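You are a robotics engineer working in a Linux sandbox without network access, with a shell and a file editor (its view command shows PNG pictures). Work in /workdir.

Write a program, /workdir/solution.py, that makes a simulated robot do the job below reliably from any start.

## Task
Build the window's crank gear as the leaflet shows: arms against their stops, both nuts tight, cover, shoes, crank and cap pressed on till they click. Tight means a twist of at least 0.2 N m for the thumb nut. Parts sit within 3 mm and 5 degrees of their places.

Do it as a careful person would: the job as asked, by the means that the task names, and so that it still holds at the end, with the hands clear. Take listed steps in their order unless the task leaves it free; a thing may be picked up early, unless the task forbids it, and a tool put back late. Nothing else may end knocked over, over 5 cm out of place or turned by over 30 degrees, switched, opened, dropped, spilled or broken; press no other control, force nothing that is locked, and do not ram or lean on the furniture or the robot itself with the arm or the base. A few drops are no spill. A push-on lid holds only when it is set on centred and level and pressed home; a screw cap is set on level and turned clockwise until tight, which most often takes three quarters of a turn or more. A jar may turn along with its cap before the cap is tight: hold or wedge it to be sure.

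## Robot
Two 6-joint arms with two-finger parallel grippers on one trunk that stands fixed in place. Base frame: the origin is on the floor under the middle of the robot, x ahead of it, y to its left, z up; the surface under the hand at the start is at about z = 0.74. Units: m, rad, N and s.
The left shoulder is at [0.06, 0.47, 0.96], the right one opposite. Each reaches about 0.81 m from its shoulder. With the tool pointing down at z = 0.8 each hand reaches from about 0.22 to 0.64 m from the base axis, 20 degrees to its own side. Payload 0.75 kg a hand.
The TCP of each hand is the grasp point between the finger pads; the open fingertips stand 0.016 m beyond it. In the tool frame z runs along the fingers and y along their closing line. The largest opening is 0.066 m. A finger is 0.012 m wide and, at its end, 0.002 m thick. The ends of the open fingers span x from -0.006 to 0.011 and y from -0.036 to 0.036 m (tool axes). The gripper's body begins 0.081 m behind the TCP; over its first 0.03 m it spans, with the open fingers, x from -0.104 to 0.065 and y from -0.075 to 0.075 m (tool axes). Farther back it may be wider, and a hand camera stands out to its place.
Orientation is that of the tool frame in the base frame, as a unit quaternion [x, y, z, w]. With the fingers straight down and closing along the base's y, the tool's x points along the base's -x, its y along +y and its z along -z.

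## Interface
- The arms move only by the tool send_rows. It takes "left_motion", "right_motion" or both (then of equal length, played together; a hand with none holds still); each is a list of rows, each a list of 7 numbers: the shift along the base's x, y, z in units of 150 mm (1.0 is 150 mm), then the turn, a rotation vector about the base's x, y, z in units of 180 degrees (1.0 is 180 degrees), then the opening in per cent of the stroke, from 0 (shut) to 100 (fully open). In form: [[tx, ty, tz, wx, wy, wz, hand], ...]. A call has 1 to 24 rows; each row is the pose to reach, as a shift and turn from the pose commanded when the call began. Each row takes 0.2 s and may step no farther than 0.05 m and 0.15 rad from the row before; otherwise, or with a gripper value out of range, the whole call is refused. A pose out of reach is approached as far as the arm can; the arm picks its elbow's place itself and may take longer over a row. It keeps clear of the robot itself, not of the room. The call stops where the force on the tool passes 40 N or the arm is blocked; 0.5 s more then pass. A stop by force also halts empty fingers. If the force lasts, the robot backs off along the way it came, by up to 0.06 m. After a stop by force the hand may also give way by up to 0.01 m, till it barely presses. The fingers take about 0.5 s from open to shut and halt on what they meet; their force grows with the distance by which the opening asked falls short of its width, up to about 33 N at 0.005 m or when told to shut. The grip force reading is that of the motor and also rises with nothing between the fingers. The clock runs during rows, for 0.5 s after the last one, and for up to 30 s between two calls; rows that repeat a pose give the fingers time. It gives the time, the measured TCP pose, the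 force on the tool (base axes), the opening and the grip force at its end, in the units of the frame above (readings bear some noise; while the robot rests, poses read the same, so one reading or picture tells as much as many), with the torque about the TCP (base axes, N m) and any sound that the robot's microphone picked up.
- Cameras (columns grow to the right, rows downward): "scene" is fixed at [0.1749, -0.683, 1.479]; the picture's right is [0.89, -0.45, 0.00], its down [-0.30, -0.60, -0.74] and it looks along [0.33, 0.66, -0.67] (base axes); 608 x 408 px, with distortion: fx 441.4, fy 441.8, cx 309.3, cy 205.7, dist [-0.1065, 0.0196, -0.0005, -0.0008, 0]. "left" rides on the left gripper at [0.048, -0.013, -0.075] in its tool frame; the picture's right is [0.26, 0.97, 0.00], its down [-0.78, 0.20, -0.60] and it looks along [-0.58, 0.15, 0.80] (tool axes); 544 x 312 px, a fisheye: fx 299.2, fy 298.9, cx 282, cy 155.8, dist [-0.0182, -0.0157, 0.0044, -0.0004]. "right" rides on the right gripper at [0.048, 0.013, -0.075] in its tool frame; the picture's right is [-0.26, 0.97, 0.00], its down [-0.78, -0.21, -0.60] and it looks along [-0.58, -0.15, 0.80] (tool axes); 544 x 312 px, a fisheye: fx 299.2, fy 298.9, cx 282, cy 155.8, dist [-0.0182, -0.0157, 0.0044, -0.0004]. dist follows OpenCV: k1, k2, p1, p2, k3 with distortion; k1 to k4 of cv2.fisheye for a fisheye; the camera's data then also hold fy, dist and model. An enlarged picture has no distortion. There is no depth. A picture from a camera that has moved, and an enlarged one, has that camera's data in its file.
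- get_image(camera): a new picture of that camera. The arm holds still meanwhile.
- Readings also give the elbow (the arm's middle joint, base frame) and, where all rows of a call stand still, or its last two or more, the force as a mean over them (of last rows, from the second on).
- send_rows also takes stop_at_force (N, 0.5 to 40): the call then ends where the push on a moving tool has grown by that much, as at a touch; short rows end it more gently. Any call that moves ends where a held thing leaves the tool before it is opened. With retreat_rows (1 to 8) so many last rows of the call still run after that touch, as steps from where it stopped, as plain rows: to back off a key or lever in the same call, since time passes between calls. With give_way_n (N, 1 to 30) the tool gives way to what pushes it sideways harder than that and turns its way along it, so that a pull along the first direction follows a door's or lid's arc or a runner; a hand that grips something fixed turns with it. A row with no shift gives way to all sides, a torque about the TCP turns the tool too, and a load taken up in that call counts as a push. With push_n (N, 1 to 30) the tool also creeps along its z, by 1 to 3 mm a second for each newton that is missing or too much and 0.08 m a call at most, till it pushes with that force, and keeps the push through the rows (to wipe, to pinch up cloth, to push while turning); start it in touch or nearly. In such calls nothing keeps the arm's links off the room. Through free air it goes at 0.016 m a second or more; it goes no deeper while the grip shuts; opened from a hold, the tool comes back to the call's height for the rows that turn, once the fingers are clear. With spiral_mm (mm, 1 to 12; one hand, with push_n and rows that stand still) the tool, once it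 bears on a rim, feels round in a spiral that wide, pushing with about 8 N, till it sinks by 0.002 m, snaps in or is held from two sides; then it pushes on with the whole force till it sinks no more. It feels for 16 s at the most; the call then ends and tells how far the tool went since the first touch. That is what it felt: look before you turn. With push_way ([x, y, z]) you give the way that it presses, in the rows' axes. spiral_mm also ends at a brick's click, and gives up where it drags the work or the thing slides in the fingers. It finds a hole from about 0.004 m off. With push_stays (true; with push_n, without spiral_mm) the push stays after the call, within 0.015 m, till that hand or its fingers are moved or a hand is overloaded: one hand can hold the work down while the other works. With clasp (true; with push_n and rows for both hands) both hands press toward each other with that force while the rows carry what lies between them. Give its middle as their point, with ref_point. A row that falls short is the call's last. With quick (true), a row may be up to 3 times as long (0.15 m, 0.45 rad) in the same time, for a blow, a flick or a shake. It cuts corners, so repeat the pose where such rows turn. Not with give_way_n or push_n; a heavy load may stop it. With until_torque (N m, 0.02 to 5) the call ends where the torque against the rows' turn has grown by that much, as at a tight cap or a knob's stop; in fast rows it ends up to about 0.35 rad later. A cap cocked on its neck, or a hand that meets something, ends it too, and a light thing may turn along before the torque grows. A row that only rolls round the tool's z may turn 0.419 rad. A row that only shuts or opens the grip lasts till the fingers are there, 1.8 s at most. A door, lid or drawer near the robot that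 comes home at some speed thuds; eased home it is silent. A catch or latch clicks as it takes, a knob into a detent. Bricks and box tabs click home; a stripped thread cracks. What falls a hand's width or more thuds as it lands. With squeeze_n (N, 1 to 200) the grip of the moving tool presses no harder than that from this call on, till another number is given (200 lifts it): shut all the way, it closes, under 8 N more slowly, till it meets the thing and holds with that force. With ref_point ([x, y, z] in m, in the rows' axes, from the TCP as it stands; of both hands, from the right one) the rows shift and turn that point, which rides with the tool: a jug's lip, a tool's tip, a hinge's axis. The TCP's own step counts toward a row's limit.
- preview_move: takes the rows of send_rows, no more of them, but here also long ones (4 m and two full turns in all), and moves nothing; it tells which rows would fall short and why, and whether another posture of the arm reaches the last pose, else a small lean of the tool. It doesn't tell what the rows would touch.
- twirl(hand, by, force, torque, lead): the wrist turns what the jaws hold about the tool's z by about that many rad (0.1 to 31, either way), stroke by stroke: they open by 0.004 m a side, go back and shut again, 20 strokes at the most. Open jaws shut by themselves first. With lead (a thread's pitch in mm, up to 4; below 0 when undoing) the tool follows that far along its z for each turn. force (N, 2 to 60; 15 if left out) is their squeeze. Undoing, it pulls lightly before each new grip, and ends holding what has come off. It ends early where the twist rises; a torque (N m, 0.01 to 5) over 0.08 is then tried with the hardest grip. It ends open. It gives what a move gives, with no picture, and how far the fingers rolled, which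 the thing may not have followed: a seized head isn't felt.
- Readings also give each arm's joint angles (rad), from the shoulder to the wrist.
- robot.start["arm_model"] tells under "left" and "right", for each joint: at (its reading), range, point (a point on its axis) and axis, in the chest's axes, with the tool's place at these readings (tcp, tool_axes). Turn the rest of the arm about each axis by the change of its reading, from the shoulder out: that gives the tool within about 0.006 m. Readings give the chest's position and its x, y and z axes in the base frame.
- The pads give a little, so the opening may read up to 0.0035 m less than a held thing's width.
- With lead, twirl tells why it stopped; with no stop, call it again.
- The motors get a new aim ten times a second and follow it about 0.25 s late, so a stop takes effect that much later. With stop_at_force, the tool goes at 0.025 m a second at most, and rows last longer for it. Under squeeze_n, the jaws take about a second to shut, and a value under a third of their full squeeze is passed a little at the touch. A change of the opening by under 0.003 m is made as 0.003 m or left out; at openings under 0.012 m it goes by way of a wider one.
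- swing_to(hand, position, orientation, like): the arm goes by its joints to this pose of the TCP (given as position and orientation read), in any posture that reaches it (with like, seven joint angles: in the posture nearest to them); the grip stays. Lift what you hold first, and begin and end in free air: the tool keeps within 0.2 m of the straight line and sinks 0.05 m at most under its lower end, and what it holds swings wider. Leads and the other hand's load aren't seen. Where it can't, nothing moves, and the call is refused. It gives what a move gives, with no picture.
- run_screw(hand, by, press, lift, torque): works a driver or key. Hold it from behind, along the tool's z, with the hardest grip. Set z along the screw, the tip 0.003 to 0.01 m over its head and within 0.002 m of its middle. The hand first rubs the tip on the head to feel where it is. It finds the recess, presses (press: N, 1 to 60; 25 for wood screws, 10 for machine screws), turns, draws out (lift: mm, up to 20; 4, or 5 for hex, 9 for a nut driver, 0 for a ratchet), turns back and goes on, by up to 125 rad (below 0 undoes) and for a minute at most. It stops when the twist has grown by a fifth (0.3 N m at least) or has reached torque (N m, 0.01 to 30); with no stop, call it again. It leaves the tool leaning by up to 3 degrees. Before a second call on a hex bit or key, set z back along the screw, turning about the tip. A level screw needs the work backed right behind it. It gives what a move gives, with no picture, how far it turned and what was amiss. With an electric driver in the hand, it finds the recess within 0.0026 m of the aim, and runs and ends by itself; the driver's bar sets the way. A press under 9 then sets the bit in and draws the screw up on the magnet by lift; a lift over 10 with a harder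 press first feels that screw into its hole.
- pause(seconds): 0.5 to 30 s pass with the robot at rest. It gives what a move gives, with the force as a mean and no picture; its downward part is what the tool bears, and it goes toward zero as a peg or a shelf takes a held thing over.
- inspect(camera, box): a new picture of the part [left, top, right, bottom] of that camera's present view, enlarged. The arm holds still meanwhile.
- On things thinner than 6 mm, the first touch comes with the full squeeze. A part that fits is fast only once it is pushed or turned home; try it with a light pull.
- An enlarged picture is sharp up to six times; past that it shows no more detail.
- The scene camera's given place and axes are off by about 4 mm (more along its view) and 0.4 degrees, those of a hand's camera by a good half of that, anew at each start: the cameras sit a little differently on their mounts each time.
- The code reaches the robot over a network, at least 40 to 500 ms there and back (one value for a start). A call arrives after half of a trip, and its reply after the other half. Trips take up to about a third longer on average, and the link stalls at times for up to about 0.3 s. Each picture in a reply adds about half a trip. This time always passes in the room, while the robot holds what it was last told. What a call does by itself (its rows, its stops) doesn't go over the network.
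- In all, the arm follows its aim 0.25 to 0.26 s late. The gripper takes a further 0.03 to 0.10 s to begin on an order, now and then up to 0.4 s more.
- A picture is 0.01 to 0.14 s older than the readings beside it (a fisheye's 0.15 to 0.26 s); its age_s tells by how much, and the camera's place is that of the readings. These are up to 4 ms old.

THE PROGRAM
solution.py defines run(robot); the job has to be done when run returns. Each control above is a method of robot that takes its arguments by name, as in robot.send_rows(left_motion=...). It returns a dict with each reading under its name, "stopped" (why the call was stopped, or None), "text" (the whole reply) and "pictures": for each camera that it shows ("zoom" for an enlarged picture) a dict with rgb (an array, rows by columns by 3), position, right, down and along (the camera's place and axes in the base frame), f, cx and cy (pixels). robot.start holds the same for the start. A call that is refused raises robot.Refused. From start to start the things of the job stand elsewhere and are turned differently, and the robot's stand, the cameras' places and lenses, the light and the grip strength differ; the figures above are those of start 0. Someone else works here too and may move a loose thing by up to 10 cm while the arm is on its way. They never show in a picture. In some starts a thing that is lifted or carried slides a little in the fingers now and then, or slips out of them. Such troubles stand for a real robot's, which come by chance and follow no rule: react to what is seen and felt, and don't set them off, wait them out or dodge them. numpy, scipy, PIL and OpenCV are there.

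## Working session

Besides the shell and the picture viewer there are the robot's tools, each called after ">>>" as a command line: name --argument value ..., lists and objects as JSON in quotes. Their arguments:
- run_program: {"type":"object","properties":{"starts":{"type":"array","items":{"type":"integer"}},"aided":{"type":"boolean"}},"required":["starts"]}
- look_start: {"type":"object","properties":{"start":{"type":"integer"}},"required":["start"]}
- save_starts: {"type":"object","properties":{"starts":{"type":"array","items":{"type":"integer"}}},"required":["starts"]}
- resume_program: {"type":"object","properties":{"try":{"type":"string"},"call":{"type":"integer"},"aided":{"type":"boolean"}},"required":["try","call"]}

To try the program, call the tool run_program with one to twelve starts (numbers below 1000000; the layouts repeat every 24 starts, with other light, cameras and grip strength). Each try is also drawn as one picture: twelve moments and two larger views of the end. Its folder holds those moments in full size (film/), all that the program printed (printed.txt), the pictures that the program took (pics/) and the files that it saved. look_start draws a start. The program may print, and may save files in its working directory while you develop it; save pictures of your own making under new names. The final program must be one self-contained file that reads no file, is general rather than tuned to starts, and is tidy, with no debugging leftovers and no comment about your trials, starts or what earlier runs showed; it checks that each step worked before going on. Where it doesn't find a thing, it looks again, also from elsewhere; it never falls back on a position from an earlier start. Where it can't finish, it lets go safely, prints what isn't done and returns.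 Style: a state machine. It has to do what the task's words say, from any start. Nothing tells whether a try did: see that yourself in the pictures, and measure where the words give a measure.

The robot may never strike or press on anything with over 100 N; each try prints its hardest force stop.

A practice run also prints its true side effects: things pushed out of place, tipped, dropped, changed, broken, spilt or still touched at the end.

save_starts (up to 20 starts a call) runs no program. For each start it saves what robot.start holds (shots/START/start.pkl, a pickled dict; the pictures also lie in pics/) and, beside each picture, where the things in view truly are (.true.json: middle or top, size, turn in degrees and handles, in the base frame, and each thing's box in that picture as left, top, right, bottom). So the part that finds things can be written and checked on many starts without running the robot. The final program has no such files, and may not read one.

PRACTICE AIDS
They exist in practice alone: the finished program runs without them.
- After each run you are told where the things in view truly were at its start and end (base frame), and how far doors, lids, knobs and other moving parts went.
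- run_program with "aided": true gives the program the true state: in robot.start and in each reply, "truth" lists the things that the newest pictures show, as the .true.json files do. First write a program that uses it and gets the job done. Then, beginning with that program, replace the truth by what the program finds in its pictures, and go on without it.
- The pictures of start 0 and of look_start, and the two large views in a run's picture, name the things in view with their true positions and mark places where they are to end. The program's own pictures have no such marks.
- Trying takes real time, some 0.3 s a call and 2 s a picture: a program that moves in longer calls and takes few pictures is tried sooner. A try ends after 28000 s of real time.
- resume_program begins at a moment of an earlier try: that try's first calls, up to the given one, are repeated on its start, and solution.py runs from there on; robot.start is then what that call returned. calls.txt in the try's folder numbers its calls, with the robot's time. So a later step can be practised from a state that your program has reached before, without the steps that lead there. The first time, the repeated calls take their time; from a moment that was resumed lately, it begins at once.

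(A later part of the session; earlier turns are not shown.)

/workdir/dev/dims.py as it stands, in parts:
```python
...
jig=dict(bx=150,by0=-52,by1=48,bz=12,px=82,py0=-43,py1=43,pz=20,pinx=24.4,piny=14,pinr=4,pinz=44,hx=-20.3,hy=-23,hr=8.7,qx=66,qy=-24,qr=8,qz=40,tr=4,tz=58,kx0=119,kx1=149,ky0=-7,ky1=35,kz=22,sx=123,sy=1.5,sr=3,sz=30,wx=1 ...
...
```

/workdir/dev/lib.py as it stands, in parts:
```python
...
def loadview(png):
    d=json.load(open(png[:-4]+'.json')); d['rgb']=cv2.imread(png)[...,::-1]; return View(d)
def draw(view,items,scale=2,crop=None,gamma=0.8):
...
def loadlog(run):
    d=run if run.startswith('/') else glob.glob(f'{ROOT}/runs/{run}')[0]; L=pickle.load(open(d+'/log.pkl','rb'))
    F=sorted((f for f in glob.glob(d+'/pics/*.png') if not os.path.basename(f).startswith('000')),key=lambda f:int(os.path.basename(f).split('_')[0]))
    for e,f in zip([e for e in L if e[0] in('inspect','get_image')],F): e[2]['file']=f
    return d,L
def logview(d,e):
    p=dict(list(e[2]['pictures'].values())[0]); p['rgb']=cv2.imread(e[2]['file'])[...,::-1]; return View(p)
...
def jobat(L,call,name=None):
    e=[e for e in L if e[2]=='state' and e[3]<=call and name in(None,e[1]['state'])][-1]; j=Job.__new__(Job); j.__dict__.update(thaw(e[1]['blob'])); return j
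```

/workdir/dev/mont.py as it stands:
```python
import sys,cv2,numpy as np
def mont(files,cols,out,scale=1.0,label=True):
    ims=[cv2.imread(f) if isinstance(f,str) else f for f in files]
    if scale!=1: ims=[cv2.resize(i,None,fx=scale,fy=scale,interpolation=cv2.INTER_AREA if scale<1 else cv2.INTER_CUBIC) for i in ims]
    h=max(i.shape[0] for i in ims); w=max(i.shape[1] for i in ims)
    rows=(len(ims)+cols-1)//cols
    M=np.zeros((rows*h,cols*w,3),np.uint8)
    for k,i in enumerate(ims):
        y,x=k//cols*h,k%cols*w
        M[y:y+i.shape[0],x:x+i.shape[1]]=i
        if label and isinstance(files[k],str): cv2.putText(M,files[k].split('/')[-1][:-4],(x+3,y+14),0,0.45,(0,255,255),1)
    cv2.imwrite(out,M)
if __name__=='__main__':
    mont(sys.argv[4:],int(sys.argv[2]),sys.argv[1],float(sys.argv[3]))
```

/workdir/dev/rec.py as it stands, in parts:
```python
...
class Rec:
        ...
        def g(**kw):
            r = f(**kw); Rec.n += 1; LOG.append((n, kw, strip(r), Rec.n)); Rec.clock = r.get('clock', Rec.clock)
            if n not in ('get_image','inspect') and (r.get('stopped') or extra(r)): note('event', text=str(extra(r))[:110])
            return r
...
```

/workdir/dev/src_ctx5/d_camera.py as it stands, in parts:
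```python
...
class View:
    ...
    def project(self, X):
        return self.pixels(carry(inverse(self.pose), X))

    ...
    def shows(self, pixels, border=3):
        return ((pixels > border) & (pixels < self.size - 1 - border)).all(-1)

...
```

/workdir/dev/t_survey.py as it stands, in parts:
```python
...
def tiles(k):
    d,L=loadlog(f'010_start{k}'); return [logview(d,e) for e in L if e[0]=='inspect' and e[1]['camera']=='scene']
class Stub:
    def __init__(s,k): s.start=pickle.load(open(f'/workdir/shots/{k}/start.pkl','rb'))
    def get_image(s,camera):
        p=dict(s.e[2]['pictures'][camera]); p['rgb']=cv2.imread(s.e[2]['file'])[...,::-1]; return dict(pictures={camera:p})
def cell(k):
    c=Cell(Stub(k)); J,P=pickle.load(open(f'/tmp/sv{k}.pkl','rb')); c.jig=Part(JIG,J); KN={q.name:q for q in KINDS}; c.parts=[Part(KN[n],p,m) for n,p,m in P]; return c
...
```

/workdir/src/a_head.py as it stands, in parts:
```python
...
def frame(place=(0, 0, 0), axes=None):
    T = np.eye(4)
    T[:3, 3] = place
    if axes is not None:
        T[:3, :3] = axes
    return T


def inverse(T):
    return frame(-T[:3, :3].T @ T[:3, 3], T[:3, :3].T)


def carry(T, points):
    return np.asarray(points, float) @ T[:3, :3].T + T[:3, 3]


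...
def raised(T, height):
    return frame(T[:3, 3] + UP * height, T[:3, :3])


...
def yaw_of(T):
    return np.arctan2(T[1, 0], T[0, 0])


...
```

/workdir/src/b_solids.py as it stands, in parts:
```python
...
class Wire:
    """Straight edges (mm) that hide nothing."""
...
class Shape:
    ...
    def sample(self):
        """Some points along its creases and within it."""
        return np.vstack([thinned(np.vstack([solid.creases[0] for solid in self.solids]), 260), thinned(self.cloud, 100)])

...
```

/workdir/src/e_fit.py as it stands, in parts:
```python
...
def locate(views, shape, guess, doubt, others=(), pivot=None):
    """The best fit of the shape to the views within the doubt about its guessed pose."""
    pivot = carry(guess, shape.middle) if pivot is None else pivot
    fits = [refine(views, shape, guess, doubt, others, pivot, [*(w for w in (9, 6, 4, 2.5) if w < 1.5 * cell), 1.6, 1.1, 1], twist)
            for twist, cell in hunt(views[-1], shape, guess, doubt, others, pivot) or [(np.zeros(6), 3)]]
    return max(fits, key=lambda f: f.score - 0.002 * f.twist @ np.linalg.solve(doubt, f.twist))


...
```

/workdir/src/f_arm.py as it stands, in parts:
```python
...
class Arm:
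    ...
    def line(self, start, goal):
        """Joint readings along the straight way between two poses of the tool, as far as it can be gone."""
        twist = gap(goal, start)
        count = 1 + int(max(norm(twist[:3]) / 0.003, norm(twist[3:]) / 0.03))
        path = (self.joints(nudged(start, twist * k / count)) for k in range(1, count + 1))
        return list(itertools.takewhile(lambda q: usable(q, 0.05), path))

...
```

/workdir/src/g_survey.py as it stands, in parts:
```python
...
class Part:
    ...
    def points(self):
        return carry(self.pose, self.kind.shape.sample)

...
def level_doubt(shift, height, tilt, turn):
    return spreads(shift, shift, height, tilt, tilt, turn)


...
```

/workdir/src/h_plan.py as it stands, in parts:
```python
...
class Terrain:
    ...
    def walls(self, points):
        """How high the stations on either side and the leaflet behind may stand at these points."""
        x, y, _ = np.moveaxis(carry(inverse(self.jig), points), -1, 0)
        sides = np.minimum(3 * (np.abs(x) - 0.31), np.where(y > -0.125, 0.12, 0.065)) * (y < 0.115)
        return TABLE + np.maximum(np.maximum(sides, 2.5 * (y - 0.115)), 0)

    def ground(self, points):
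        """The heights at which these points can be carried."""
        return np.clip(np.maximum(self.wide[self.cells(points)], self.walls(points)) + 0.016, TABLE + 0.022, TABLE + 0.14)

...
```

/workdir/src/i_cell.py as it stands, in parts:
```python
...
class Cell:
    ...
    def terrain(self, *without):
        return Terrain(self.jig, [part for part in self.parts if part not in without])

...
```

```bash
cd /workdir && python dev/brief.py '021*' | cut -c1-230; grep -n -B6 -m2 "SETBACK" runs/021_start2/notes.txt | cut -c1-200; tail -12 /tmp/ps.log
```

```text
## 021_start0
 <18 survey n=17>
31 77s bearing l1.6 L30 .pv4.4  chk0.72[0.2 3.6 15.9 0.0]
61 126s bushing l2.9 L30 .ppv-0.1  chk0.61[0.6 -13.2 -9.0 0.0]
117 230s bushing r1.4 L24 .pv-0.6  chk0.67[1.0 14.3 -14.2 -0.0]
153 292s hed arm r0.7m0 L0. .v-1.0 
180 351s hed arm l3.1 L34 .pv0.6  chk0.58[0.6 -1.5 4.2 21.3]
216 420s hed arm r1.5 L24 .pv0.7  chk0.62[-0.0 7.0 -15.4 -11.8]
251 479s er ring r2.0 L30 ..pv0.4  chk0.75[0.7 -5.4 8.1 0.0]
287 539s er ring r1.6 L24 .pv-1.0  chk0.71[1.1 -6.7 7.1 -0.0]
321 601s spindle l2.7 L39 ..pv-1.6  chk0.65[0.8 -1.5 3.4 -0.0]
360 671s p plate r1.5 L29 .pv27.5 pv-0.0  chk0.73[-0.2 -1.6 26.3 -7.2]
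408 766s umb nut l0.6 L23 .pv8.1  chk0.71[-0.1 -11.7 4.8 -0.0].. chk0.74[-0.1 -10.9 -1.9 -0.0]
539 1097s umb nut r0.9 L17 .pv9.0  chk0.76[0.1 -12.0 -5.8 0.0]... chk0.76[0.1 -2.6 0.2 0.0]
655 1398s collar l1.8 L30 .pv14.4 pv1.8  chk0.80[0.9 -10.7 -14.2 -0.0]
700 1478s cover r1.9 L30 .pv1.3  <730 event ['heard: snap']> chk0.93[0.4 2.8 -3.2 8.7]
736 1543s shoe r0.6m0 L29 .v0.5 
764 1600s shoe l0.6 L17 .ppv1.5  <799 event ['heard: snap']> chk0.64[1.4 -3.2 -4.5 0.0]
810 1687s shoe r10.0 L30  <813 SETBACK the shoe is not under the hand>
819 1709s shoe r10.5 L35  <822 SETBACK the shoe is not under the hand>
828 1730s shoe r11.6 L40  <831 SETBACK the shoe is not under the hand>
837 1752s shoe r12.0 L30  <840 SETBACK the shoe is not under the hand>
846 1773s shoe r12.3 L35  <849 SETBACK the shoe is not under the hand>
856 1796s shoe r12.4 L45  <859 SETBACK the shoe is not under the hand>
865 1819s shoe r13.0 L24  <868 SETBACK the shoe is not under the hand>
874 1841s shoe r13.4 L50  <877 SETBACK the shoe is not under the hand>
## 021_start1
 <16 survey n=17>
26 66s bearing l0.3 L17 .pv4.6  chk0.76[-0.5 3.4 8.3 -0.0]
57 113s bushing l2.3 L23 .ppppv0.2  chk0.71[0.8 -6.7 -15.1 0.0]
117 203s bushing l1.6 L16 .pv0.2  chk0.64[0.7 -19.6 4.6 0.0]
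153 255s hed arm l6.5 L29 ...pv0.6  chk0.65[0.1 -4.8 -2.1 -26.7]
195 318s hed arm l1.2 L34 .pv0.9  chk0.71[0.4 2.5 7.6 11.3]
242 402s er ring r3.4 L39 .ppv0.3  chk0.71[0.6 1.8 3.9 0.0]
282 464s er ring r6.8 L50 ..pppppppppp <367 SETBACK the spacer ring does not go in>v-18.7 
385 638s er ring r0.1m0 L-5 .v0.1 
414 688s er ring l1.5 L30 .pv-0.3  chk0.74[0.9 -0.9 6.1 0.0]
446 743s spindle l0.2 L16 ..pv0.2  chk0.81[1.3 3.6 7.8 3.8]
483 799s p plate l4.6 L16 .pppppppppv20.4 pv-0.1  chk0.70[-0.5 -6.8 11.3 2.9]
649 1069s umb nut l1.2 L30  <652 SETBACK the thumb nut is not under the hand>
659 1091s umb nut l1.3 L24 .pv7.3  chk0.76[-0.1 -16.8 -2.3 -0.0]... chk0.75[-0.2 -13.3 -2.7 0.0]
813 1439s umb nut l0.3 L9. ..pv7.5  chk0.75[-0.3 19.3 18.1 -0.0]... chk0.75[0.0 19.9 -1.6 0.0]
950 1744s collar l6.4 L39 .pv16.0 pv1.1  chk0.85[0.2 -13.5 -1.6 -0.0]
994 1806s cover l0.9 L23 .pv0.9  <1024 event ['heard: snap']> chk0.94[-0.7 -2.9 -0.8 -11.0]
1032 1870s shoe r0.8 L23 .pv2.4  <1059 event ['heard: snap']> chk0.75[1.5 12.3 6.1 -0.0]
1068 1929s shoe r0.0m0 L10 ..v0.1 
1101 1986s shoe l0.3 L10 .pv0.3  <1130 event ['heard: snap']> chk0.68[1.7 4.1 7.7 -0.0]
1139 2050s crank l3.0m0 L9. .v-0.1 
1165 2101s crank l5.5m0 L47 .v2.5 
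1190 2146s crank l0.7 L17 ..pv4.0  chk0.56[4.5 12.9 37.8 -1.6]. <1242 event ['heard: snap']> chk0.62[1.4 8.4 -9.7 26.5] chk0.64[1.6 13.6 12.8 -11.5] chk0.74[-0.3 4.2 -6.0 11.6] chk0.72[-0.0 -1.2 -4.2 -8.9]
1254 2241s cap l0.5 L17 .pp <1289 event ['heard: snap']>v2.2  chk0.68[4.0 13.6 14.9 -0.0] chk0.68[0.1 18.2 20.6 -22.3] chk0.75[-0.1 -1.4 -1.7 -0.8] chk0.73[-0.0 1.4 -3.7 0.6]
## 021_start2
 <15 survey n=17>
25 69s bearing r1.3 L24 ..pv5.3  chk0.76[-0.0 -2.2 8.5 -0.0]
72 160s bushing l3.2 L40 ..pv0.3  chk0.60[0.3 -12.3 -8.6 -0.0]
114 237s bushing r1.4 L24 .ppv-0.7  chk0.61[0.5 6.1 1.0 0.0]
156 306s hed arm r2.5m0 L29 .v1.2 
183 364s hed arm l4.6 L35 .pv0.6  chk0.53[-0.3 14.1 -21.9 22.1]
219 435s hed arm r1.4 L23 .pv5.0 pv0.4  chk0.67[0.1 2.9 2.9 -15.8]
262 510s er ring r1.5 L24 ..pv0.8  chk0.71[0.9 -15.1 7.7 0.0]
298 570s er ring r9.6 L30  <301 SETBACK the spacer ring is not under the hand>
308 592s er ring r10.3 L35  <311 SETBACK the spacer ring is not under the hand>
318 616s er ring r11.5 L40  <321 SETBACK the spacer ring is not under the hand>
328 639s er ring r11.7 L30  <331 SETBACK the spacer ring is not under the hand>
338 662s er ring r12.2 L35  <341 SETBACK the spacer ring is not under the hand>
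348 685s er ring r12.5 L45  <351 SETBACK the spacer ring is not under the hand>
358 710s er ring r13.4 L40  <361 SETBACK the spacer ring is not under the hand>
368 734s er ring r13.6 L50  <371 SETBACK the spacer ring is not under the hand>
## 021_start4
 <20 survey n=17>
32 71s bearing r0.2 L17 .pv6.3  chk0.68[0.3 3.3 2.4 -0.0]
62 114s bushing r1.2 L24 ..pv0.6  chk0.58[0.2 18.8 -3.4 -0.0]
103 175s bushing r1.1 L17 .pv-0.7  chk0.56[0.7 26.5 4.2 -0.0]
139 229s hed arm r4.2 L40 .pv0.6  chk0.56[-0.0 0.1 -9.3 10.9]
175 290s hed arm r1.1 L9. . <188 event ['stopped in row 5 (right hand): the held thi> <189 SETBACK what the right hand held has slipped out>
196 326s hed arm r1.5 L17 .pv0.4  chk0.60[0.5 -3.2 -3.1 -5.8]
227 374s er ring r2.7 L30 ..pv0.2  chk0.70[-0.1 -3.5 -0.5 0.0]
263 432s er ring r6.4 L30 .pv-0.3  chk0.72[-0.2 -6.3 -1.3 -0.0]
306 508s spindle l2.6 L39 .pv7.5 pv-1.4  chk0.65[0.2 7.5 1.7 -0.0]
348 582s p plate r2.9 L40 .pv27.3 pv0.8  chk0.60[1.9 5.7 22.1 0.2]
393 658s umb nut r1.1 L24 .pv8.4  chk0.77[-0.2 -6.9 23.5 -0.0]..... chk0.72[0.1 0.7 1.9 -0.0]
639 1163s umb nut r0.3 L10 .pv8.6  chk0.73[-0.1 -9.5 -9.8 -0.0].. chk0.71[0.2 4.7 -10.2 -0.0]
746 1425s collar r0.4 L17 ..ppv17.1 pv0.7  chk0.77[-0.6 -4.9 0.8 -0.0]
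803 1512s cover r0.9 L17 ..pv1.2  <840 event ['heard: snap']> chk0.84[0.3 3.2 1.6 15.1]
846 1581s shoe r0.0m0 L10 ..v-1.0 
879 1640s shoe l0.8 L30 ..pv0.6  <913 event ['heard: snap']> chk0.67[1.3 -0.3 0.3 0.0]
923 1718s shoe r7.1 L30 .pv0.4  <952 event ['heard: snap']> chk0.69[1.5 -7.4 -1.6 -0.0]
961 1778s crank r2.7 L39 ...pv3.0  <999 event ['heard: snap']> chk0.63[1.2 14.2 2.6 134.6] chk0.63[0.9 2.4 -4.7 -22.8]. chk0.61[0.9 10.1 5.8 -59.6]. chk0.61[0.1 6.6 -3.2 -18.6] chk0.70[-0.1 4.5 -6.2 19.9] chk0.69[-0.2 -1.4 -5.9 -1
1068 1962s cap r1.2 L24 .p <1093 event ['heard: snap']>v1.8  chk0.62[2.5 53.2 -0.9 -0.0] chk0.63[-0.1 -11.0 -8.7 -6.8] chk0.70[-0.1 -1.9 -5.8 -1.8] chk0.70[-0.4 -7.1 -6.1 -10.8]
200-295 @pick
201-295 @look
202-298 570s spot score=0.84 twist=[-0.8 -0.2 -0.2 -0.2 -0.2 -0.0] misfit=0.53 ev=[122] flip=False
203-298 570s ===== kind=spacer ring moves=[('right', 9.6)] lean=30.05
204-298 @fetch
205-301 577s take score=0 twist=[0.0 0.0 0.0 0.0 0.0 0.0] swell=0.0m
206:301 577s SETBACK text=the spacer ring is not under the hand
--
212-306 @pick
213-306 @look
214-308 592s spot score=0.84 twist=[0.5 -0.3 -0.1 -0.7 -0.7 -0.0] misfit=0.48 ev=[123] flip=False
215-308 592s ===== kind=spacer ring moves=[('right', 10.3)] lean=35.13
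216-308 @fetch
217-311 600s take score=0 twist=[0.0 0.0 0.0 0.0 0.0 0.0] swell=0.0m
218:311 600s SETBACK text=the spacer ring is not under the hand
04:36:13
Mem:            3984         532        3487          13         178        3452
%CPU   RSS CMD
04:38:13
Mem:            3984         329        3699          13         158        3655
%CPU   RSS CMD
 0.2 14788 /process_api --firecracker-init --addr 0.0.0.0:2024 --max-ws-buffer-size 32768 --block-lo
```

View /workdir/runs/021_start1/film.png

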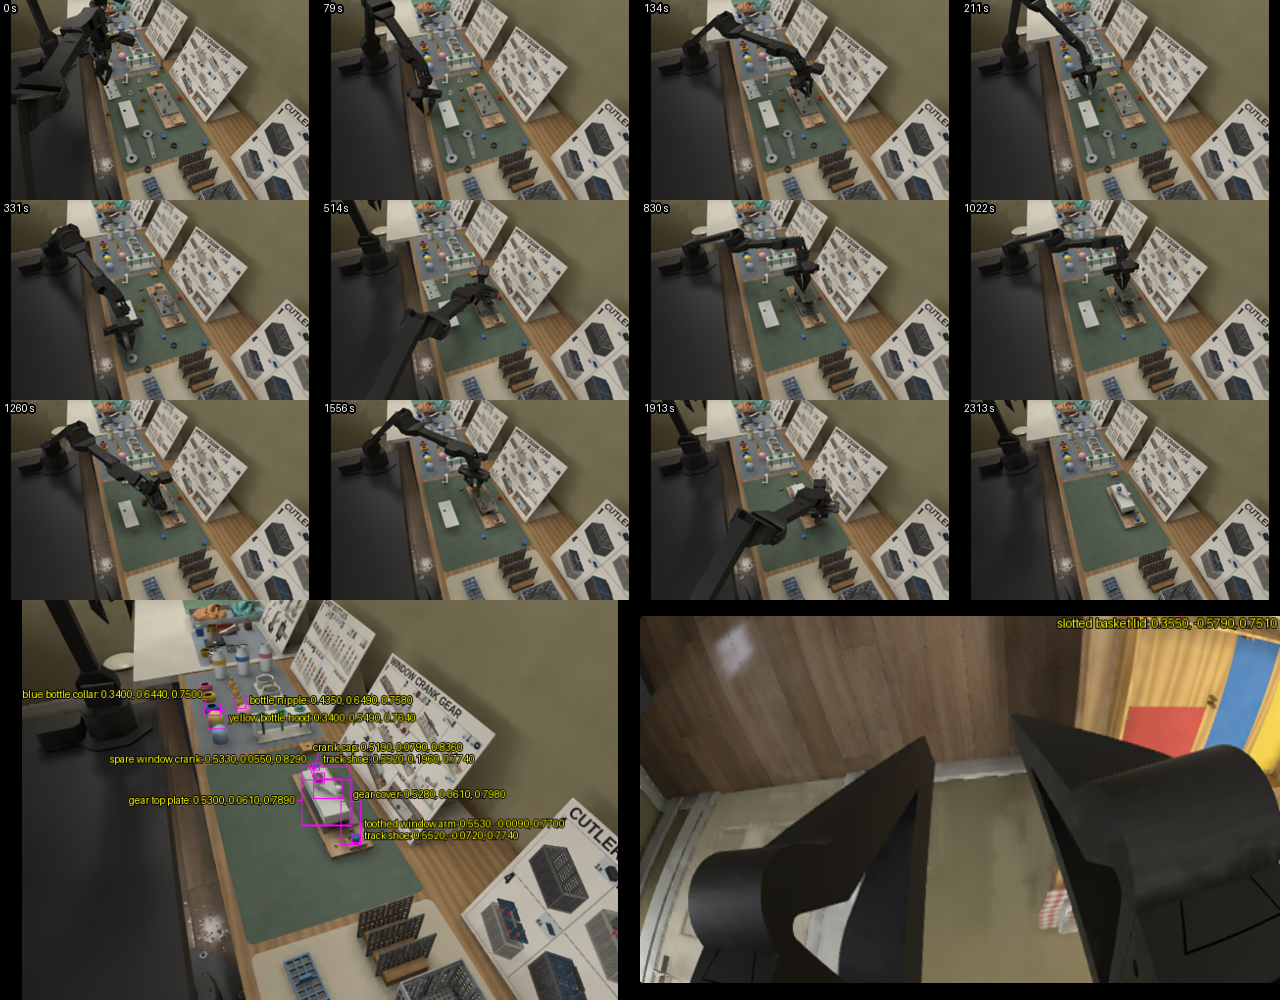

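```bash
cd /workdir/dev && python see.py 021_start2 298 301 311 361 s=1.15 w=0 c=2 && cat > a_tmp.py <<'EOF'
from lib import *
d,L=loadlog('021_start2'); j=jobat(L,298,'fetch'); m=j.move; part=j.chosen
tool=m.start@m.grasp.pose; print(carry(inverse(j.jig.pose),part.middle)*1e3)
clear = max(0, part.points[:, 2].max() - carry(tool, m.grasp.points)[:, 2].min()) + 0.008
before = raised(tool, clear + 0.015) @ frame([0, 0, -0.025]); points = carry(before, m.grasp.points)
print('lift',(j.terrain(part).ground(points) - 0.01 - points[:, 2]).max(), (j.terrain(part).walls(carry(tool,m.grasp.points))-carry(tool,m.grasp.points)[:,2]).max())
EOF
python a_tmp.py
```

```text
[314.96 158.25   3.86]
lift 0.04237140275676532 0.11954239279384793
```

View /tmp/m.png

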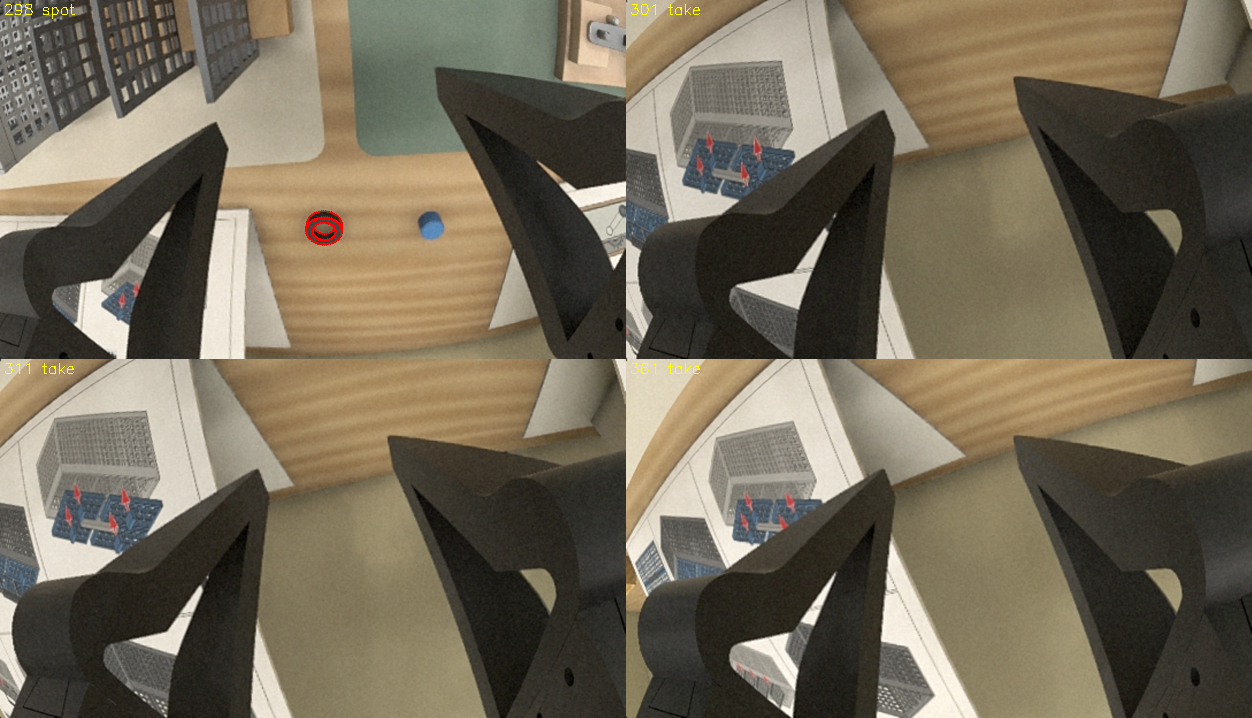

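```bash
cd /workdir/dev && cat topview.py; cat > a_tmp.py <<'EOF'
from lib import *
from t_survey import cell
ims=[]
for k in (4,2):
    c=cell(k); v=loadview(f'/workdir/shots/{k}/pics/000_scene.png')
    d,L=loadlog(f'010_start{k}')
    V=[logview(d,e) for e in L if e[0] in('inspect','get_image') and e[1]['camera']=='scene']
    xs=np.arange(-0.62,0.62,0.001); ys=np.arange(0.3,-0.05,-0.001)
    G=carry(c.jig.pose,np.stack([*np.meshgrid(xs,ys),np.zeros((len(ys),len(xs)))],-1))
    im=sample(v.rgb,v.project(G))
    for w in V:
        p=w.project(G); m=w.shows(p); im[m]=sample(w.rgb,p)[m]
    im=np.ascontiguousarray(im[...,::-1])
    for x in np.arange(-0.6,0.61,0.1): i=int((x+0.62)*1000); cv2.line(im,(i,0),(i,350),(0,255,255),1); cv2.putText(im,f'{x:.1f}',(i+2,345),0,.4,(0,255,255))
    for y in (0,0.1,0.2): i=int((0.3-y)*1000); cv2.line(im,(0,i),(1240,i),(0,255,255),1)
    ims.append(im); print(v.pose[:3,3]-c.jig.pose[:3,3])
cv2.imwrite('/tmp/m.png',np.vstack(ims))
EOF
python a_tmp.py
```

```text
from t_survey import *
def top(c,extra=(),S=650,label=''):
    im=np.full((int(.62*S),int(.98*S),3),235,np.uint8)
    def px(X): return np.c_[(.5-X[:,1])*S,(.82-X[:,0])*S].astype(int).clip(0,np.array(im.shape[1::-1])-1)
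    for a in c.arms:
        for r in (.596,.7): cv2.circle(im,tuple(map(int,[(.5-a.shoulder[1,3])*S,(.82-a.shoulder[0,3])*S])),int(r*S),(200,200,160),1)
    u=px(carry(c.jig.pose,Terrain.STAND.cloud)); im[u[:,1],u[:,0]]=(120,160,200)
    for p in (c.jig,*c.parts,*extra):
        X=carry(p.pose,p.kind.shape.cloud); X=X[np.argsort(X[:,2])]; u=px(X); im[u[:,1],u[:,0]]=(p.kind.colour[::-1]*(0.6+(X[:,2:]-TABLE)*14)).clip(0,255)
    cv2.putText(im,label,(5,20),0,.7,(0,0,255),2); return im
if __name__=='__main__':
    ims=[top(cell(int(k)),label=k) for k in sys.argv[1:]]
    if len(ims)%2: ims.append(ims[0]*0)
    cv2.imwrite('/tmp/m.png',np.vstack([np.hstack(ims[i:i+2]) for i in range(0,len(ims),2)]))
[-0.31 -0.05  1.07]
[-0.32 -0.7   0.73]
```

View /tmp/m.png

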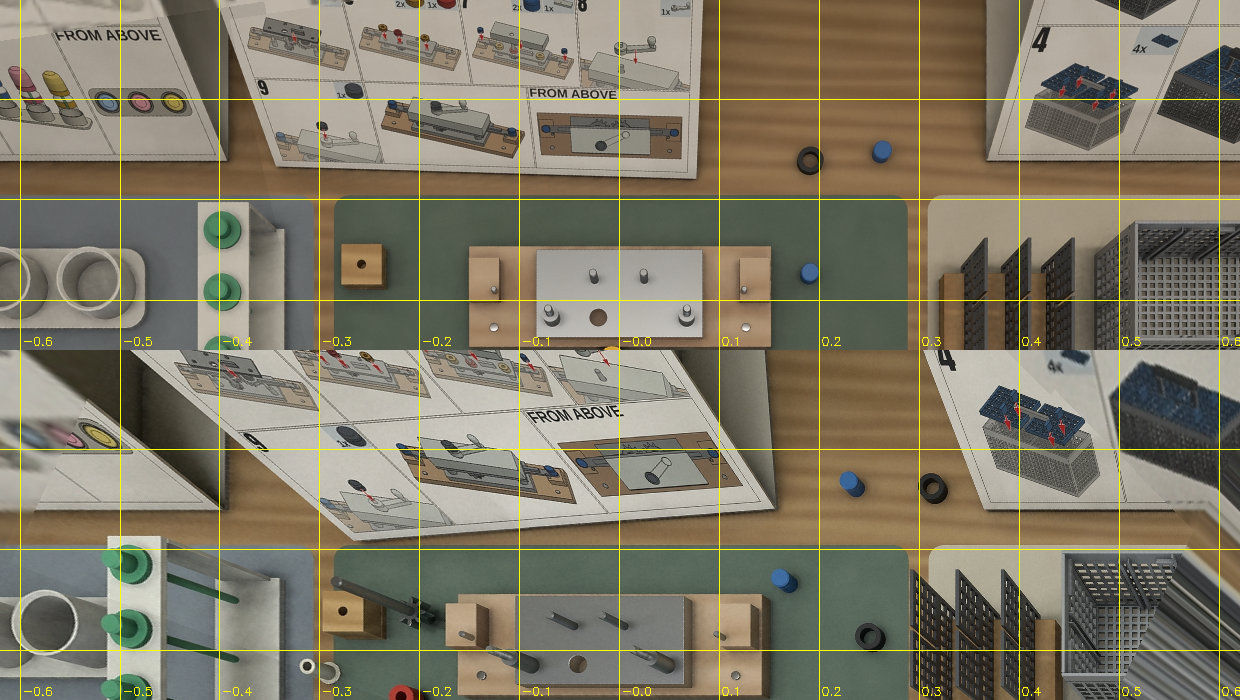

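```bash
cd /workdir/dev && cat > a_tmp.py <<'EOF'
from lib import *
from t_survey import cell
ims=[]
for k in range(11):
    c=cell(k); v=loadview(f'/workdir/shots/{k}/pics/000_scene.png')
    d,L=loadlog(f'010_start{k}')
    V=[logview(d,e) for e in L if e[0] in('inspect','get_image') and e[1]['camera']=='scene']
    s=1/750
    xs=np.arange(-0.42,0.42,s); ys=np.arange(0.25,0.04,-s)
    G=carry(c.jig.pose,np.stack([*np.meshgrid(xs,ys),np.zeros((len(ys),len(xs)))],-1))
    im=sample(v.rgb,v.project(G))
    for w in V:
        p=w.project(G); m=w.shows(p); im[m]=sample(w.rgb,p)[m]
    im=np.ascontiguousarray(im[...,::-1])
    for x in np.arange(-0.4,0.41,0.1): i=int((x+0.42)/s); cv2.line(im,(i,0),(i,350),(0,255,255),1); cv2.putText(im,f'{x:.1f}',(i+2,152),0,.4,(0,255,255))
    for y in (0.1,0.2): i=int((0.25-y)/s); cv2.line(im,(0,i),(1240,i),(0,255,255),1)
    cv2.putText(im,str(k),(5,25),0,.8,(0,0,255),2); ims.append(im)
ims.append(ims[0]*0)
cv2.imwrite('/tmp/m.png',np.vstack([np.hstack(ims[i:i+2]) for i in range(0,12,2)]))
EOF
python a_tmp.py
```

```text
(no output)
```

View /tmp/m.png

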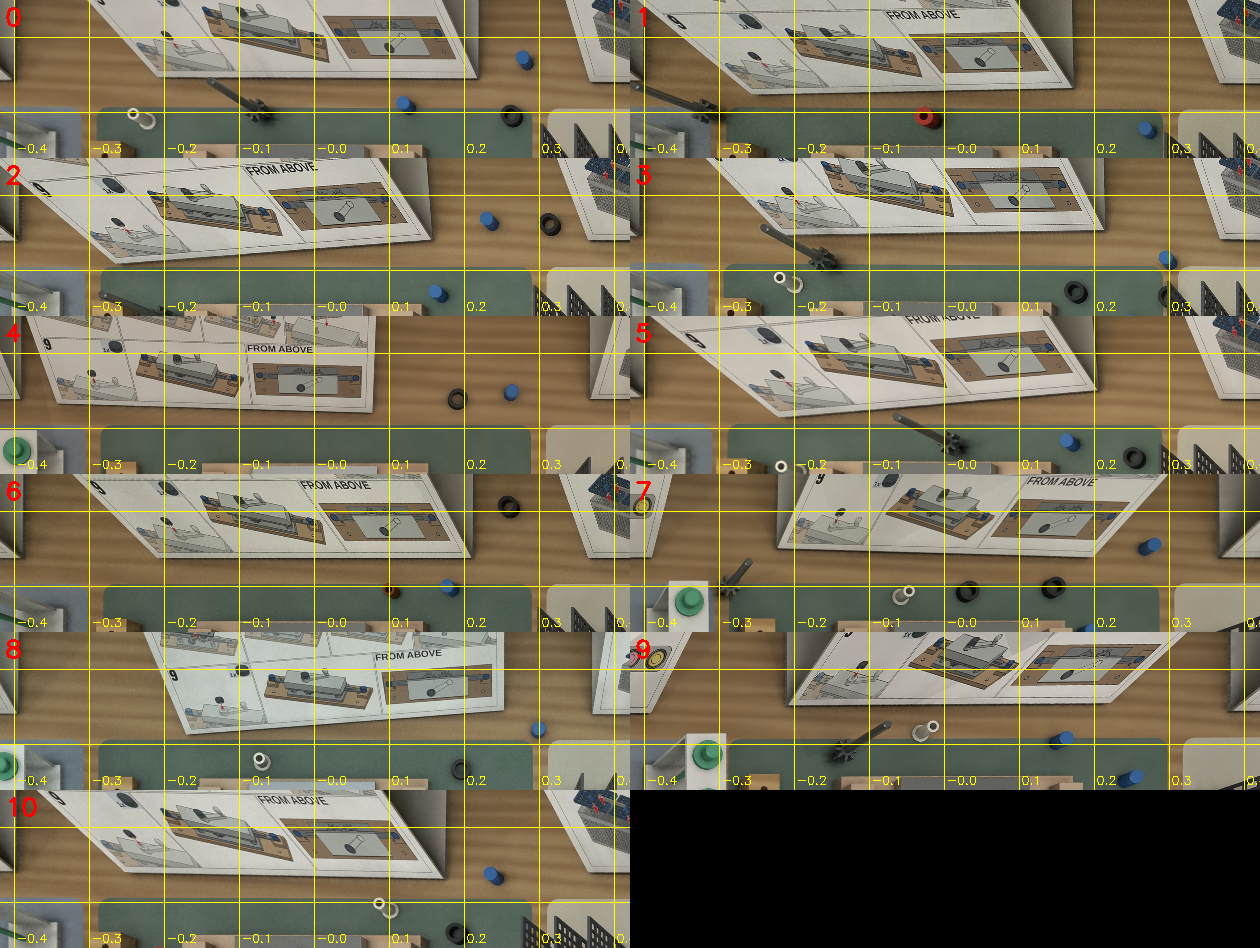

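```bash
cd /workdir/dev && cat > a_tmp.py <<'EOF'
from lib import *
from t_survey import cell
def board(slope,w=210.5,L=250):
    c,s=np.cos(slope),np.sin(slope)
    return Shape(Wire([[(-w,0,2),(w,0,2)],[(-w,0,2),(-w,L*c,2+L*s)],[(w,0,2),(w,L*c,2+L*s)]]))
ims=[]
for k in range(11):
    c=cell(k); v=loadview(f'/workdir/shots/{k}/pics/000_scene.png'); out=[]
    for a in (50,55,60,65,70):
        sh=board(np.radians(a)); g=c.jig.pose@frame([-0.04,0.14,0]); t0=time.time()
        f=locate([v],sh,g,level_doubt(0.02,1e-3,0.003,0.05)+0.045**2*np.outer(np.r_[g[:3,0],0,0,0],np.r_[g[:3,0],0,0,0]),pivot=g[:3,3]); out.append((f.score,a,f,sh))
    s,a,f,sh=max(out,key=lambda o:o[0]); T=inverse(c.jig.pose)@f.pose
    print(k,[round(float(o[0]),2) for o in out],T[:2,3].round(3),round(np.degrees(yaw_of(T)),1),round(time.time()-t0,1))
    if k in(0,4,7,9): ims.append(draw(v,[(sh,f.pose)],1))
cv2.imwrite('/tmp/m.png',np.vstack([np.hstack(ims[i:i+2]) for i in range(0,4,2)]))
EOF
python a_tmp.py
```

```text
0 [0.7, 0.74, 0.97, 0.72, 0.67] [0.01 0.14] 0.3 0.1
1 [0.72, 0.78, 0.97, 0.72, 0.67] [-0.04  0.13] 1.7 0.1
2 [0.72, 0.78, 0.98, 0.74, 0.67] [-0.06  0.12] 4.5 0.1
3 [0.74, 0.78, 0.96, 0.77, 0.7] [0.   0.15] 1.6 0.1
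4 [0.88, 0.89, 0.98, 0.84, 0.79] [-0.14  0.13] -1.7 0.1
5 [0.7, 0.75, 0.97, 0.7, 0.66] [-0.01  0.13] 5.3 0.1
6 [0.71, 0.76, 0.98, 0.7, 0.68] [-0.    0.14] -0.1 0.1
7 [0.68, 0.8, 0.98, 0.71, 0.63] [-0.01  0.14] -1.5 0.1
8 [0.8, 0.84, 0.96, 0.87, 0.79] [0.04 0.13] 4.4 0.2
9 [0.68, 0.78, 0.97, 0.78, 0.69] [0.   0.15] -0.3 0.1
10 [0.6, 0.65, 0.84, 0.66, 0.61] [-0.04  0.13] -0.5 0.1
```

View /tmp/m.png

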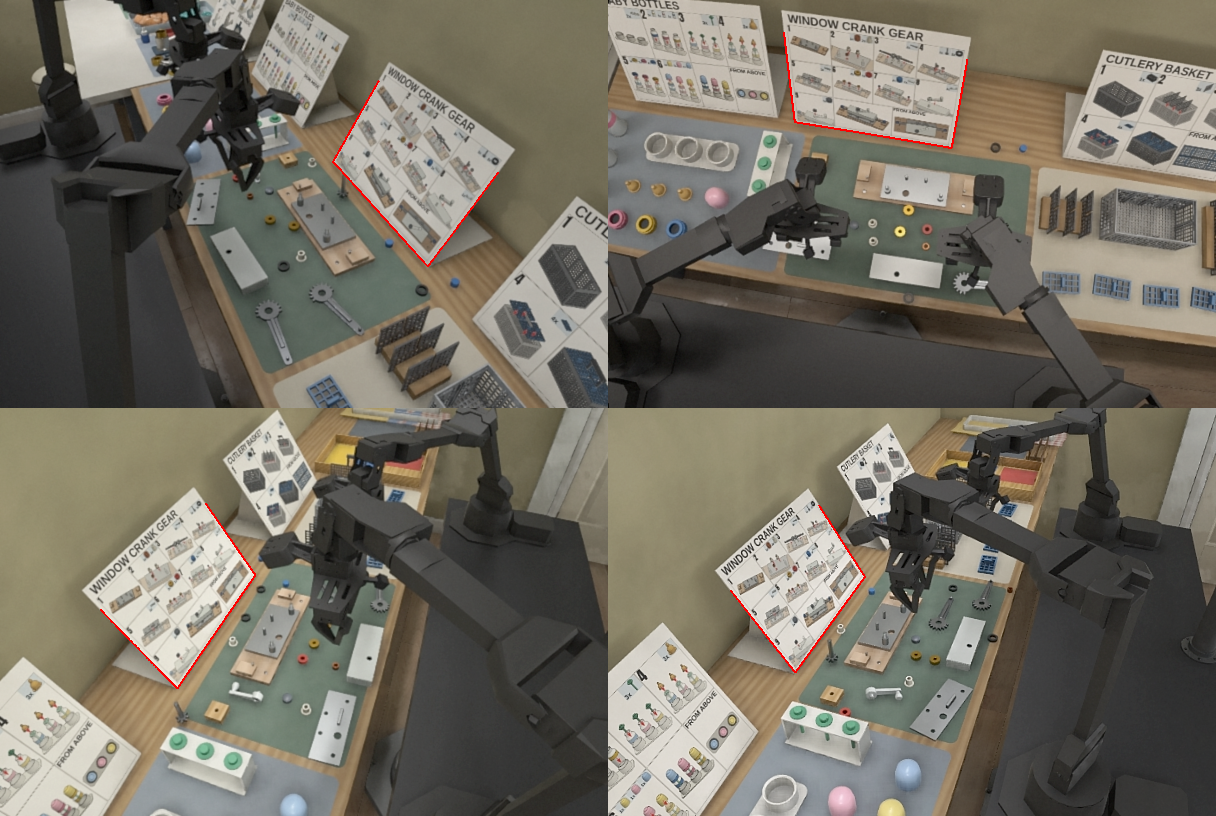

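```bash
cd /workdir && awk '$1>=282 && $1<=330' runs/021_start1/notes.txt | grep -v '@' | cut -c1-190 | head -48
```

```text
282 464s spot score=0.86 twist=[-1.3 -0.9 -0.2 -0.2 0.9 -0.0] misfit=0.59 ev=[128] flip=False
282 464s ===== kind=spacer ring moves=[('right', 6.8)] lean=50.20
285 472s take score=0.78 twist=[-0.3 -0.9 0.4 0.5 -0.1 -0.0] swell=-2.3m
287 474s take score=0.75 twist=[-0.2 1.1 1.6 3.3 0.7 -0.0] swell=-13.0m
292 480s take score=0.71 twist=[-0.3 -0.1 0.9 1.0 2.5 -0.0] swell=1.0m
292 480s landed miss=[-1.6 -1.5 0.7]
297 487s take score=0.70 twist=[-0.2 0.2 1.1 0.2 2.4 -0.0] swell=-1.5m
297 487s landed miss=[-0.7 -1.7 0.3]
298 489s closed width=[24.8] want=25.9m
300 490s study score=0.72 twist=[0.1 -0.1 0.5 0.6 -8.3 0.0] lscore=0.72 width=[24.8]
303 497s sight score=0.76 twist=[0.5 0.1 -0.0 0.0 -1.2 -0.9] count=399
303 497s study score=0.74 twist=[0.1 0.1 0.3 0.8 7.5 -0.0] lscore=0.74 width=[24.8]
305 499s sight score=0.77 twist=[0.0 0.2 0.1 1.8 0.2 -1.1] count=477
305 499s study score=0.76 twist=[0.1 0.1 0.3 2.6 8.3 0.0] lscore=0.76 width=[24.8]
310 507s peck spot=[0.0 0.0] was=[-1.8 0.3 -1.1] now=[1.0 0.6 1.1] force=[-2.1 -2.6 2.4]
311 509s peck spot=[0.0 0.0] was=[1.0 0.6 1.1] now=[2.6 0.7 0.2] force=[-10.8 -10.2 2.8]
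312 509s sight score=0.75 twist=[-0.3 -0.2 -0.1 -1.1 -0.8 -0.2] count=368
312 509s study score=0.75 twist=[0.1 0.0 0.3 2.2 6.9 0.0] lscore=0.76 width=[24.8]
317 519s peck spot=[0.0 -0.2] was=[-0.9 -0.0 -1.4] now=[2.6 0.7 2.3] force=[-9.4 -10.2 3.4]
318 519s sight score=0.75 twist=[-0.4 0.1 -0.6 -1.5 0.4 0.0] count=375
318 519s study score=0.71 twist=[0.1 0.1 0.3 1.7 6.0 0.0] lscore=0.71 width=[24.8]
323 529s peck spot=[0.2 -0.2] was=[-0.1 1.8 2.2] now=[2.2 2.4 2.1] force=[-10.1 -9.0 3.2]
324 529s sight score=0.74 twist=[0.1 0.0 0.5 0.8 -1.6 -0.8] count=363
324 529s study score=0.72 twist=[0.1 0.1 0.3 3.0 7.2 0.0] lscore=0.72 width=[24.8]
329 538s peck spot=[0.2 -0.2] was=[-0.4 -0.5 0.0] now=[1.3 1.1 1.3] force=[-9.6 -9.7 2.6]
330 540s peck spot=[0.2 -0.2] was=[1.3 1.1 1.3] now=[3.3 1.3 0.1] force=[-9.8 -10.9 4.0]
```

```bash
cd /workdir && awk '$1>=483 && $1<=640' runs/021_start1/notes.txt | grep -v '@' | grep -v ' sight ' | cut -c1-170 | awk '/peck/{n++; if(n%5>1) next} {print}' | head -70
```

```text
483 799s spot score=0.85 twist=[-0.2 -4.2 0.2 -4.1 0.6 2.2] misfit=0.42 ev=[249, 98] flip=False
483 799s ===== kind=top plate moves=[('left', 4.6)] lean=16.50
485 804s take score=0.85 twist=[0.5 1.3 0.5 -5.5 4.6 -2.8] swell=0.6m
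487 806s take score=0.80 twist=[0.6 1.5 0.1 -8.5 1.6 -5.4] swell=2.6m
492 812s take score=0.75 twist=[0.8 1.3 -0.7 -9.0 0.6 -5.3] swell=9.0m
492 812s landed miss=[0.5 -0.5 -0.1]
493 814s closed width=[6.2] want=6.2m
495 816s study score=0.76 twist=[0.1 0.6 0.2 -0.5 -22.6 4.3] lscore=0.76 width=[6.2]
497 821s study score=0.64 twist=[0.0 0.6 -0.0 -1.9 -23.9 0.5] lscore=0.64 width=[6.2]
499 824s study score=0.70 twist=[0.1 0.6 -0.1 2.4 -19.7 2.5] lscore=0.65 width=[6.2]
499 824s guide score=0 twist=[0.0 0.0 0.0 0.0 0.0 0.0] count=0 aside=[0.0 0.0 72.0]
509 841s peck spot=[0.0 0.0] was=[-0.5 2.8 6.4] now=[1.1 4.2 14.4] force=[0.2 0.1 -1.5]
514 848s study score=0.61 twist=[0.1 0.6 -0.0 -1.8 -19.0 0.7] lscore=0.61 width=[6.2]
514 848s guide score=0 twist=[0.0 0.0 0.0 0.0 0.0 0.0] count=0 aside=[0.0 0.0 72.0]
529 871s study score=0.68 twist=[0.1 0.6 -0.1 -1.7 -17.1 1.0] lscore=0.62 width=[6.2]
529 871s guide score=0 twist=[0.0 0.0 0.0 0.0 0.0 0.0] count=0 aside=[0.0 0.0 72.0]
539 888s peck spot=[0.0 0.0] was=[2.5 3.6 19.1] now=[1.5 2.7 15.4] force=[2.6 -1.6 -0.4]
541 893s peck spot=[0.0 0.0] was=[1.5 2.7 15.4] now=[1.3 4.2 8.8] force=[-2.3 1.2 -3.8]
546 899s study score=0.58 twist=[0.1 0.6 -0.1 -3.9 -17.5 -0.1] lscore=0.57 width=[6.2]
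546 899s guide score=0 twist=[0.0 0.0 0.0 0.0 0.0 0.0] count=0 aside=[0.0 0.0 72.0]
560 925s peck spot=[0.0 0.0] was=[1.4 3.8 5.2] now=[2.1 4.2 5.6] force=[-2.7 2.0 -3.6]
563 928s study score=0.68 twist=[0.1 0.5 -0.1 -2.1 -15.8 2.0] lscore=0.63 width=[6.2]
563 928s guide score=0 twist=[0.0 0.0 0.0 0.0 0.0 0.0] count=0 aside=[0.0 0.0 72.0]
573 945s peck spot=[0.0 0.0] was=[0.3 4.6 17.8] now=[0.8 4.0 13.3] force=[-2.4 2.3 -2.4]
577 951s study score=0.59 twist=[0.1 0.4 -0.0 -5.3 -18.3 3.0] lscore=0.59 width=[6.2]
577 951s guide score=0 twist=[0.0 0.0 0.0 0.0 0.0 0.0] count=0 aside=[0.0 0.0 72.0]
590 972s study score=0.68 twist=[0.1 0.5 -0.0 -4.1 -18.4 2.8] lscore=0.61 width=[6.2]
590 972s guide score=0 twist=[0.0 0.0 0.0 0.0 0.0 0.0] count=0 aside=[0.0 0.0 72.0]
600 989s peck spot=[0.0 0.0] was=[1.0 4.5 19.5] now=[1.8 4.4 12.4] force=[-1.5 0.6 -2.8]
603 991s study score=0.55 twist=[0.1 0.5 -0.1 -6.8 -16.4 0.0] lscore=0.56 width=[6.2]
603 991s guide score=0 twist=[0.0 0.0 0.0 0.0 0.0 0.0] count=0 aside=[0.0 0.0 72.0]
613 1009s peck spot=[0.0 0.0] was=[-0.2 2.2 6.2] now=[0.4 3.7 5.6] force=[-2.5 2.0 -4.8]
620 1020s study score=0.59 twist=[0.1 0.4 -0.0 -7.5 -17.7 1.9] lscore=0.59 width=[6.2]
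620 1020s guide score=0 twist=[0.0 0.0 0.0 0.0 0.0 0.0] count=0 aside=[0.0 0.0 72.0]
627 1033s peck spot=[0.0 0.0] was=[-1.2 -0.3 -1.5] now=[0.4 -0.1 -3.0] force=[-7.5 6.4 -2.2]
627 1033s down planned=40.3m off=[0.4 -0.1 41.8 -3.7 -3.3 -0.8] force=[-7.5 6.4 -2.2]
628 1034s down planned=36.8m off=[0.2 -1.9 33.6 -1.2 3.5 -1.9] force=[7.8 -4.8 0.0]
629 1036s down planned=33.3m off=[0.5 -1.8 33.7 -2.0 2.4 -2.9] force=[-11.0 9.3 -1.4]
630 1037s down planned=29.8m off=[-0.6 -2.6 21.9 6.3 10.4 -2.7] force=[8.1 -6.9 -0.9]
631 1039s down planned=27.8m off=[-1.2 -3.0 20.4 8.1 12.4 -2.0] force=[0.1 0.9 -1.3]
632 1039s study score=0.61 twist=[0.1 0.4 -0.0 -7.0 -19.1 3.7] lscore=0.61 width=[6.2]
637 1048s peck spot=[0.0 0.0] was=[-1.2 -0.7 -2.1] now=[-0.6 -1.0 -3.2] force=[-11.7 11.0 -0.9]
637 1048s down planned=14.3m off=[0.0 0.0 13.6 4.6 3.1 -2.0] force=[-11.7 11.0 -0.9]
638 1050s down planned=10.8m off=[1.3 0.0 12.0 -2.4 1.3 -1.1] force=[14.9 -12.9 -3.6]
639 1053s down planned=7.3m off=[-0.2 0.0 2.7 -0.3 -2.7 -2.7] force=[10.1 -7.5 -1.6]
640 1054s down planned=3.8m off=[-0.2 0.1 2.7 -0.6 -3.1 -2.5] force=[3.2 -1.9 -0.3]
```

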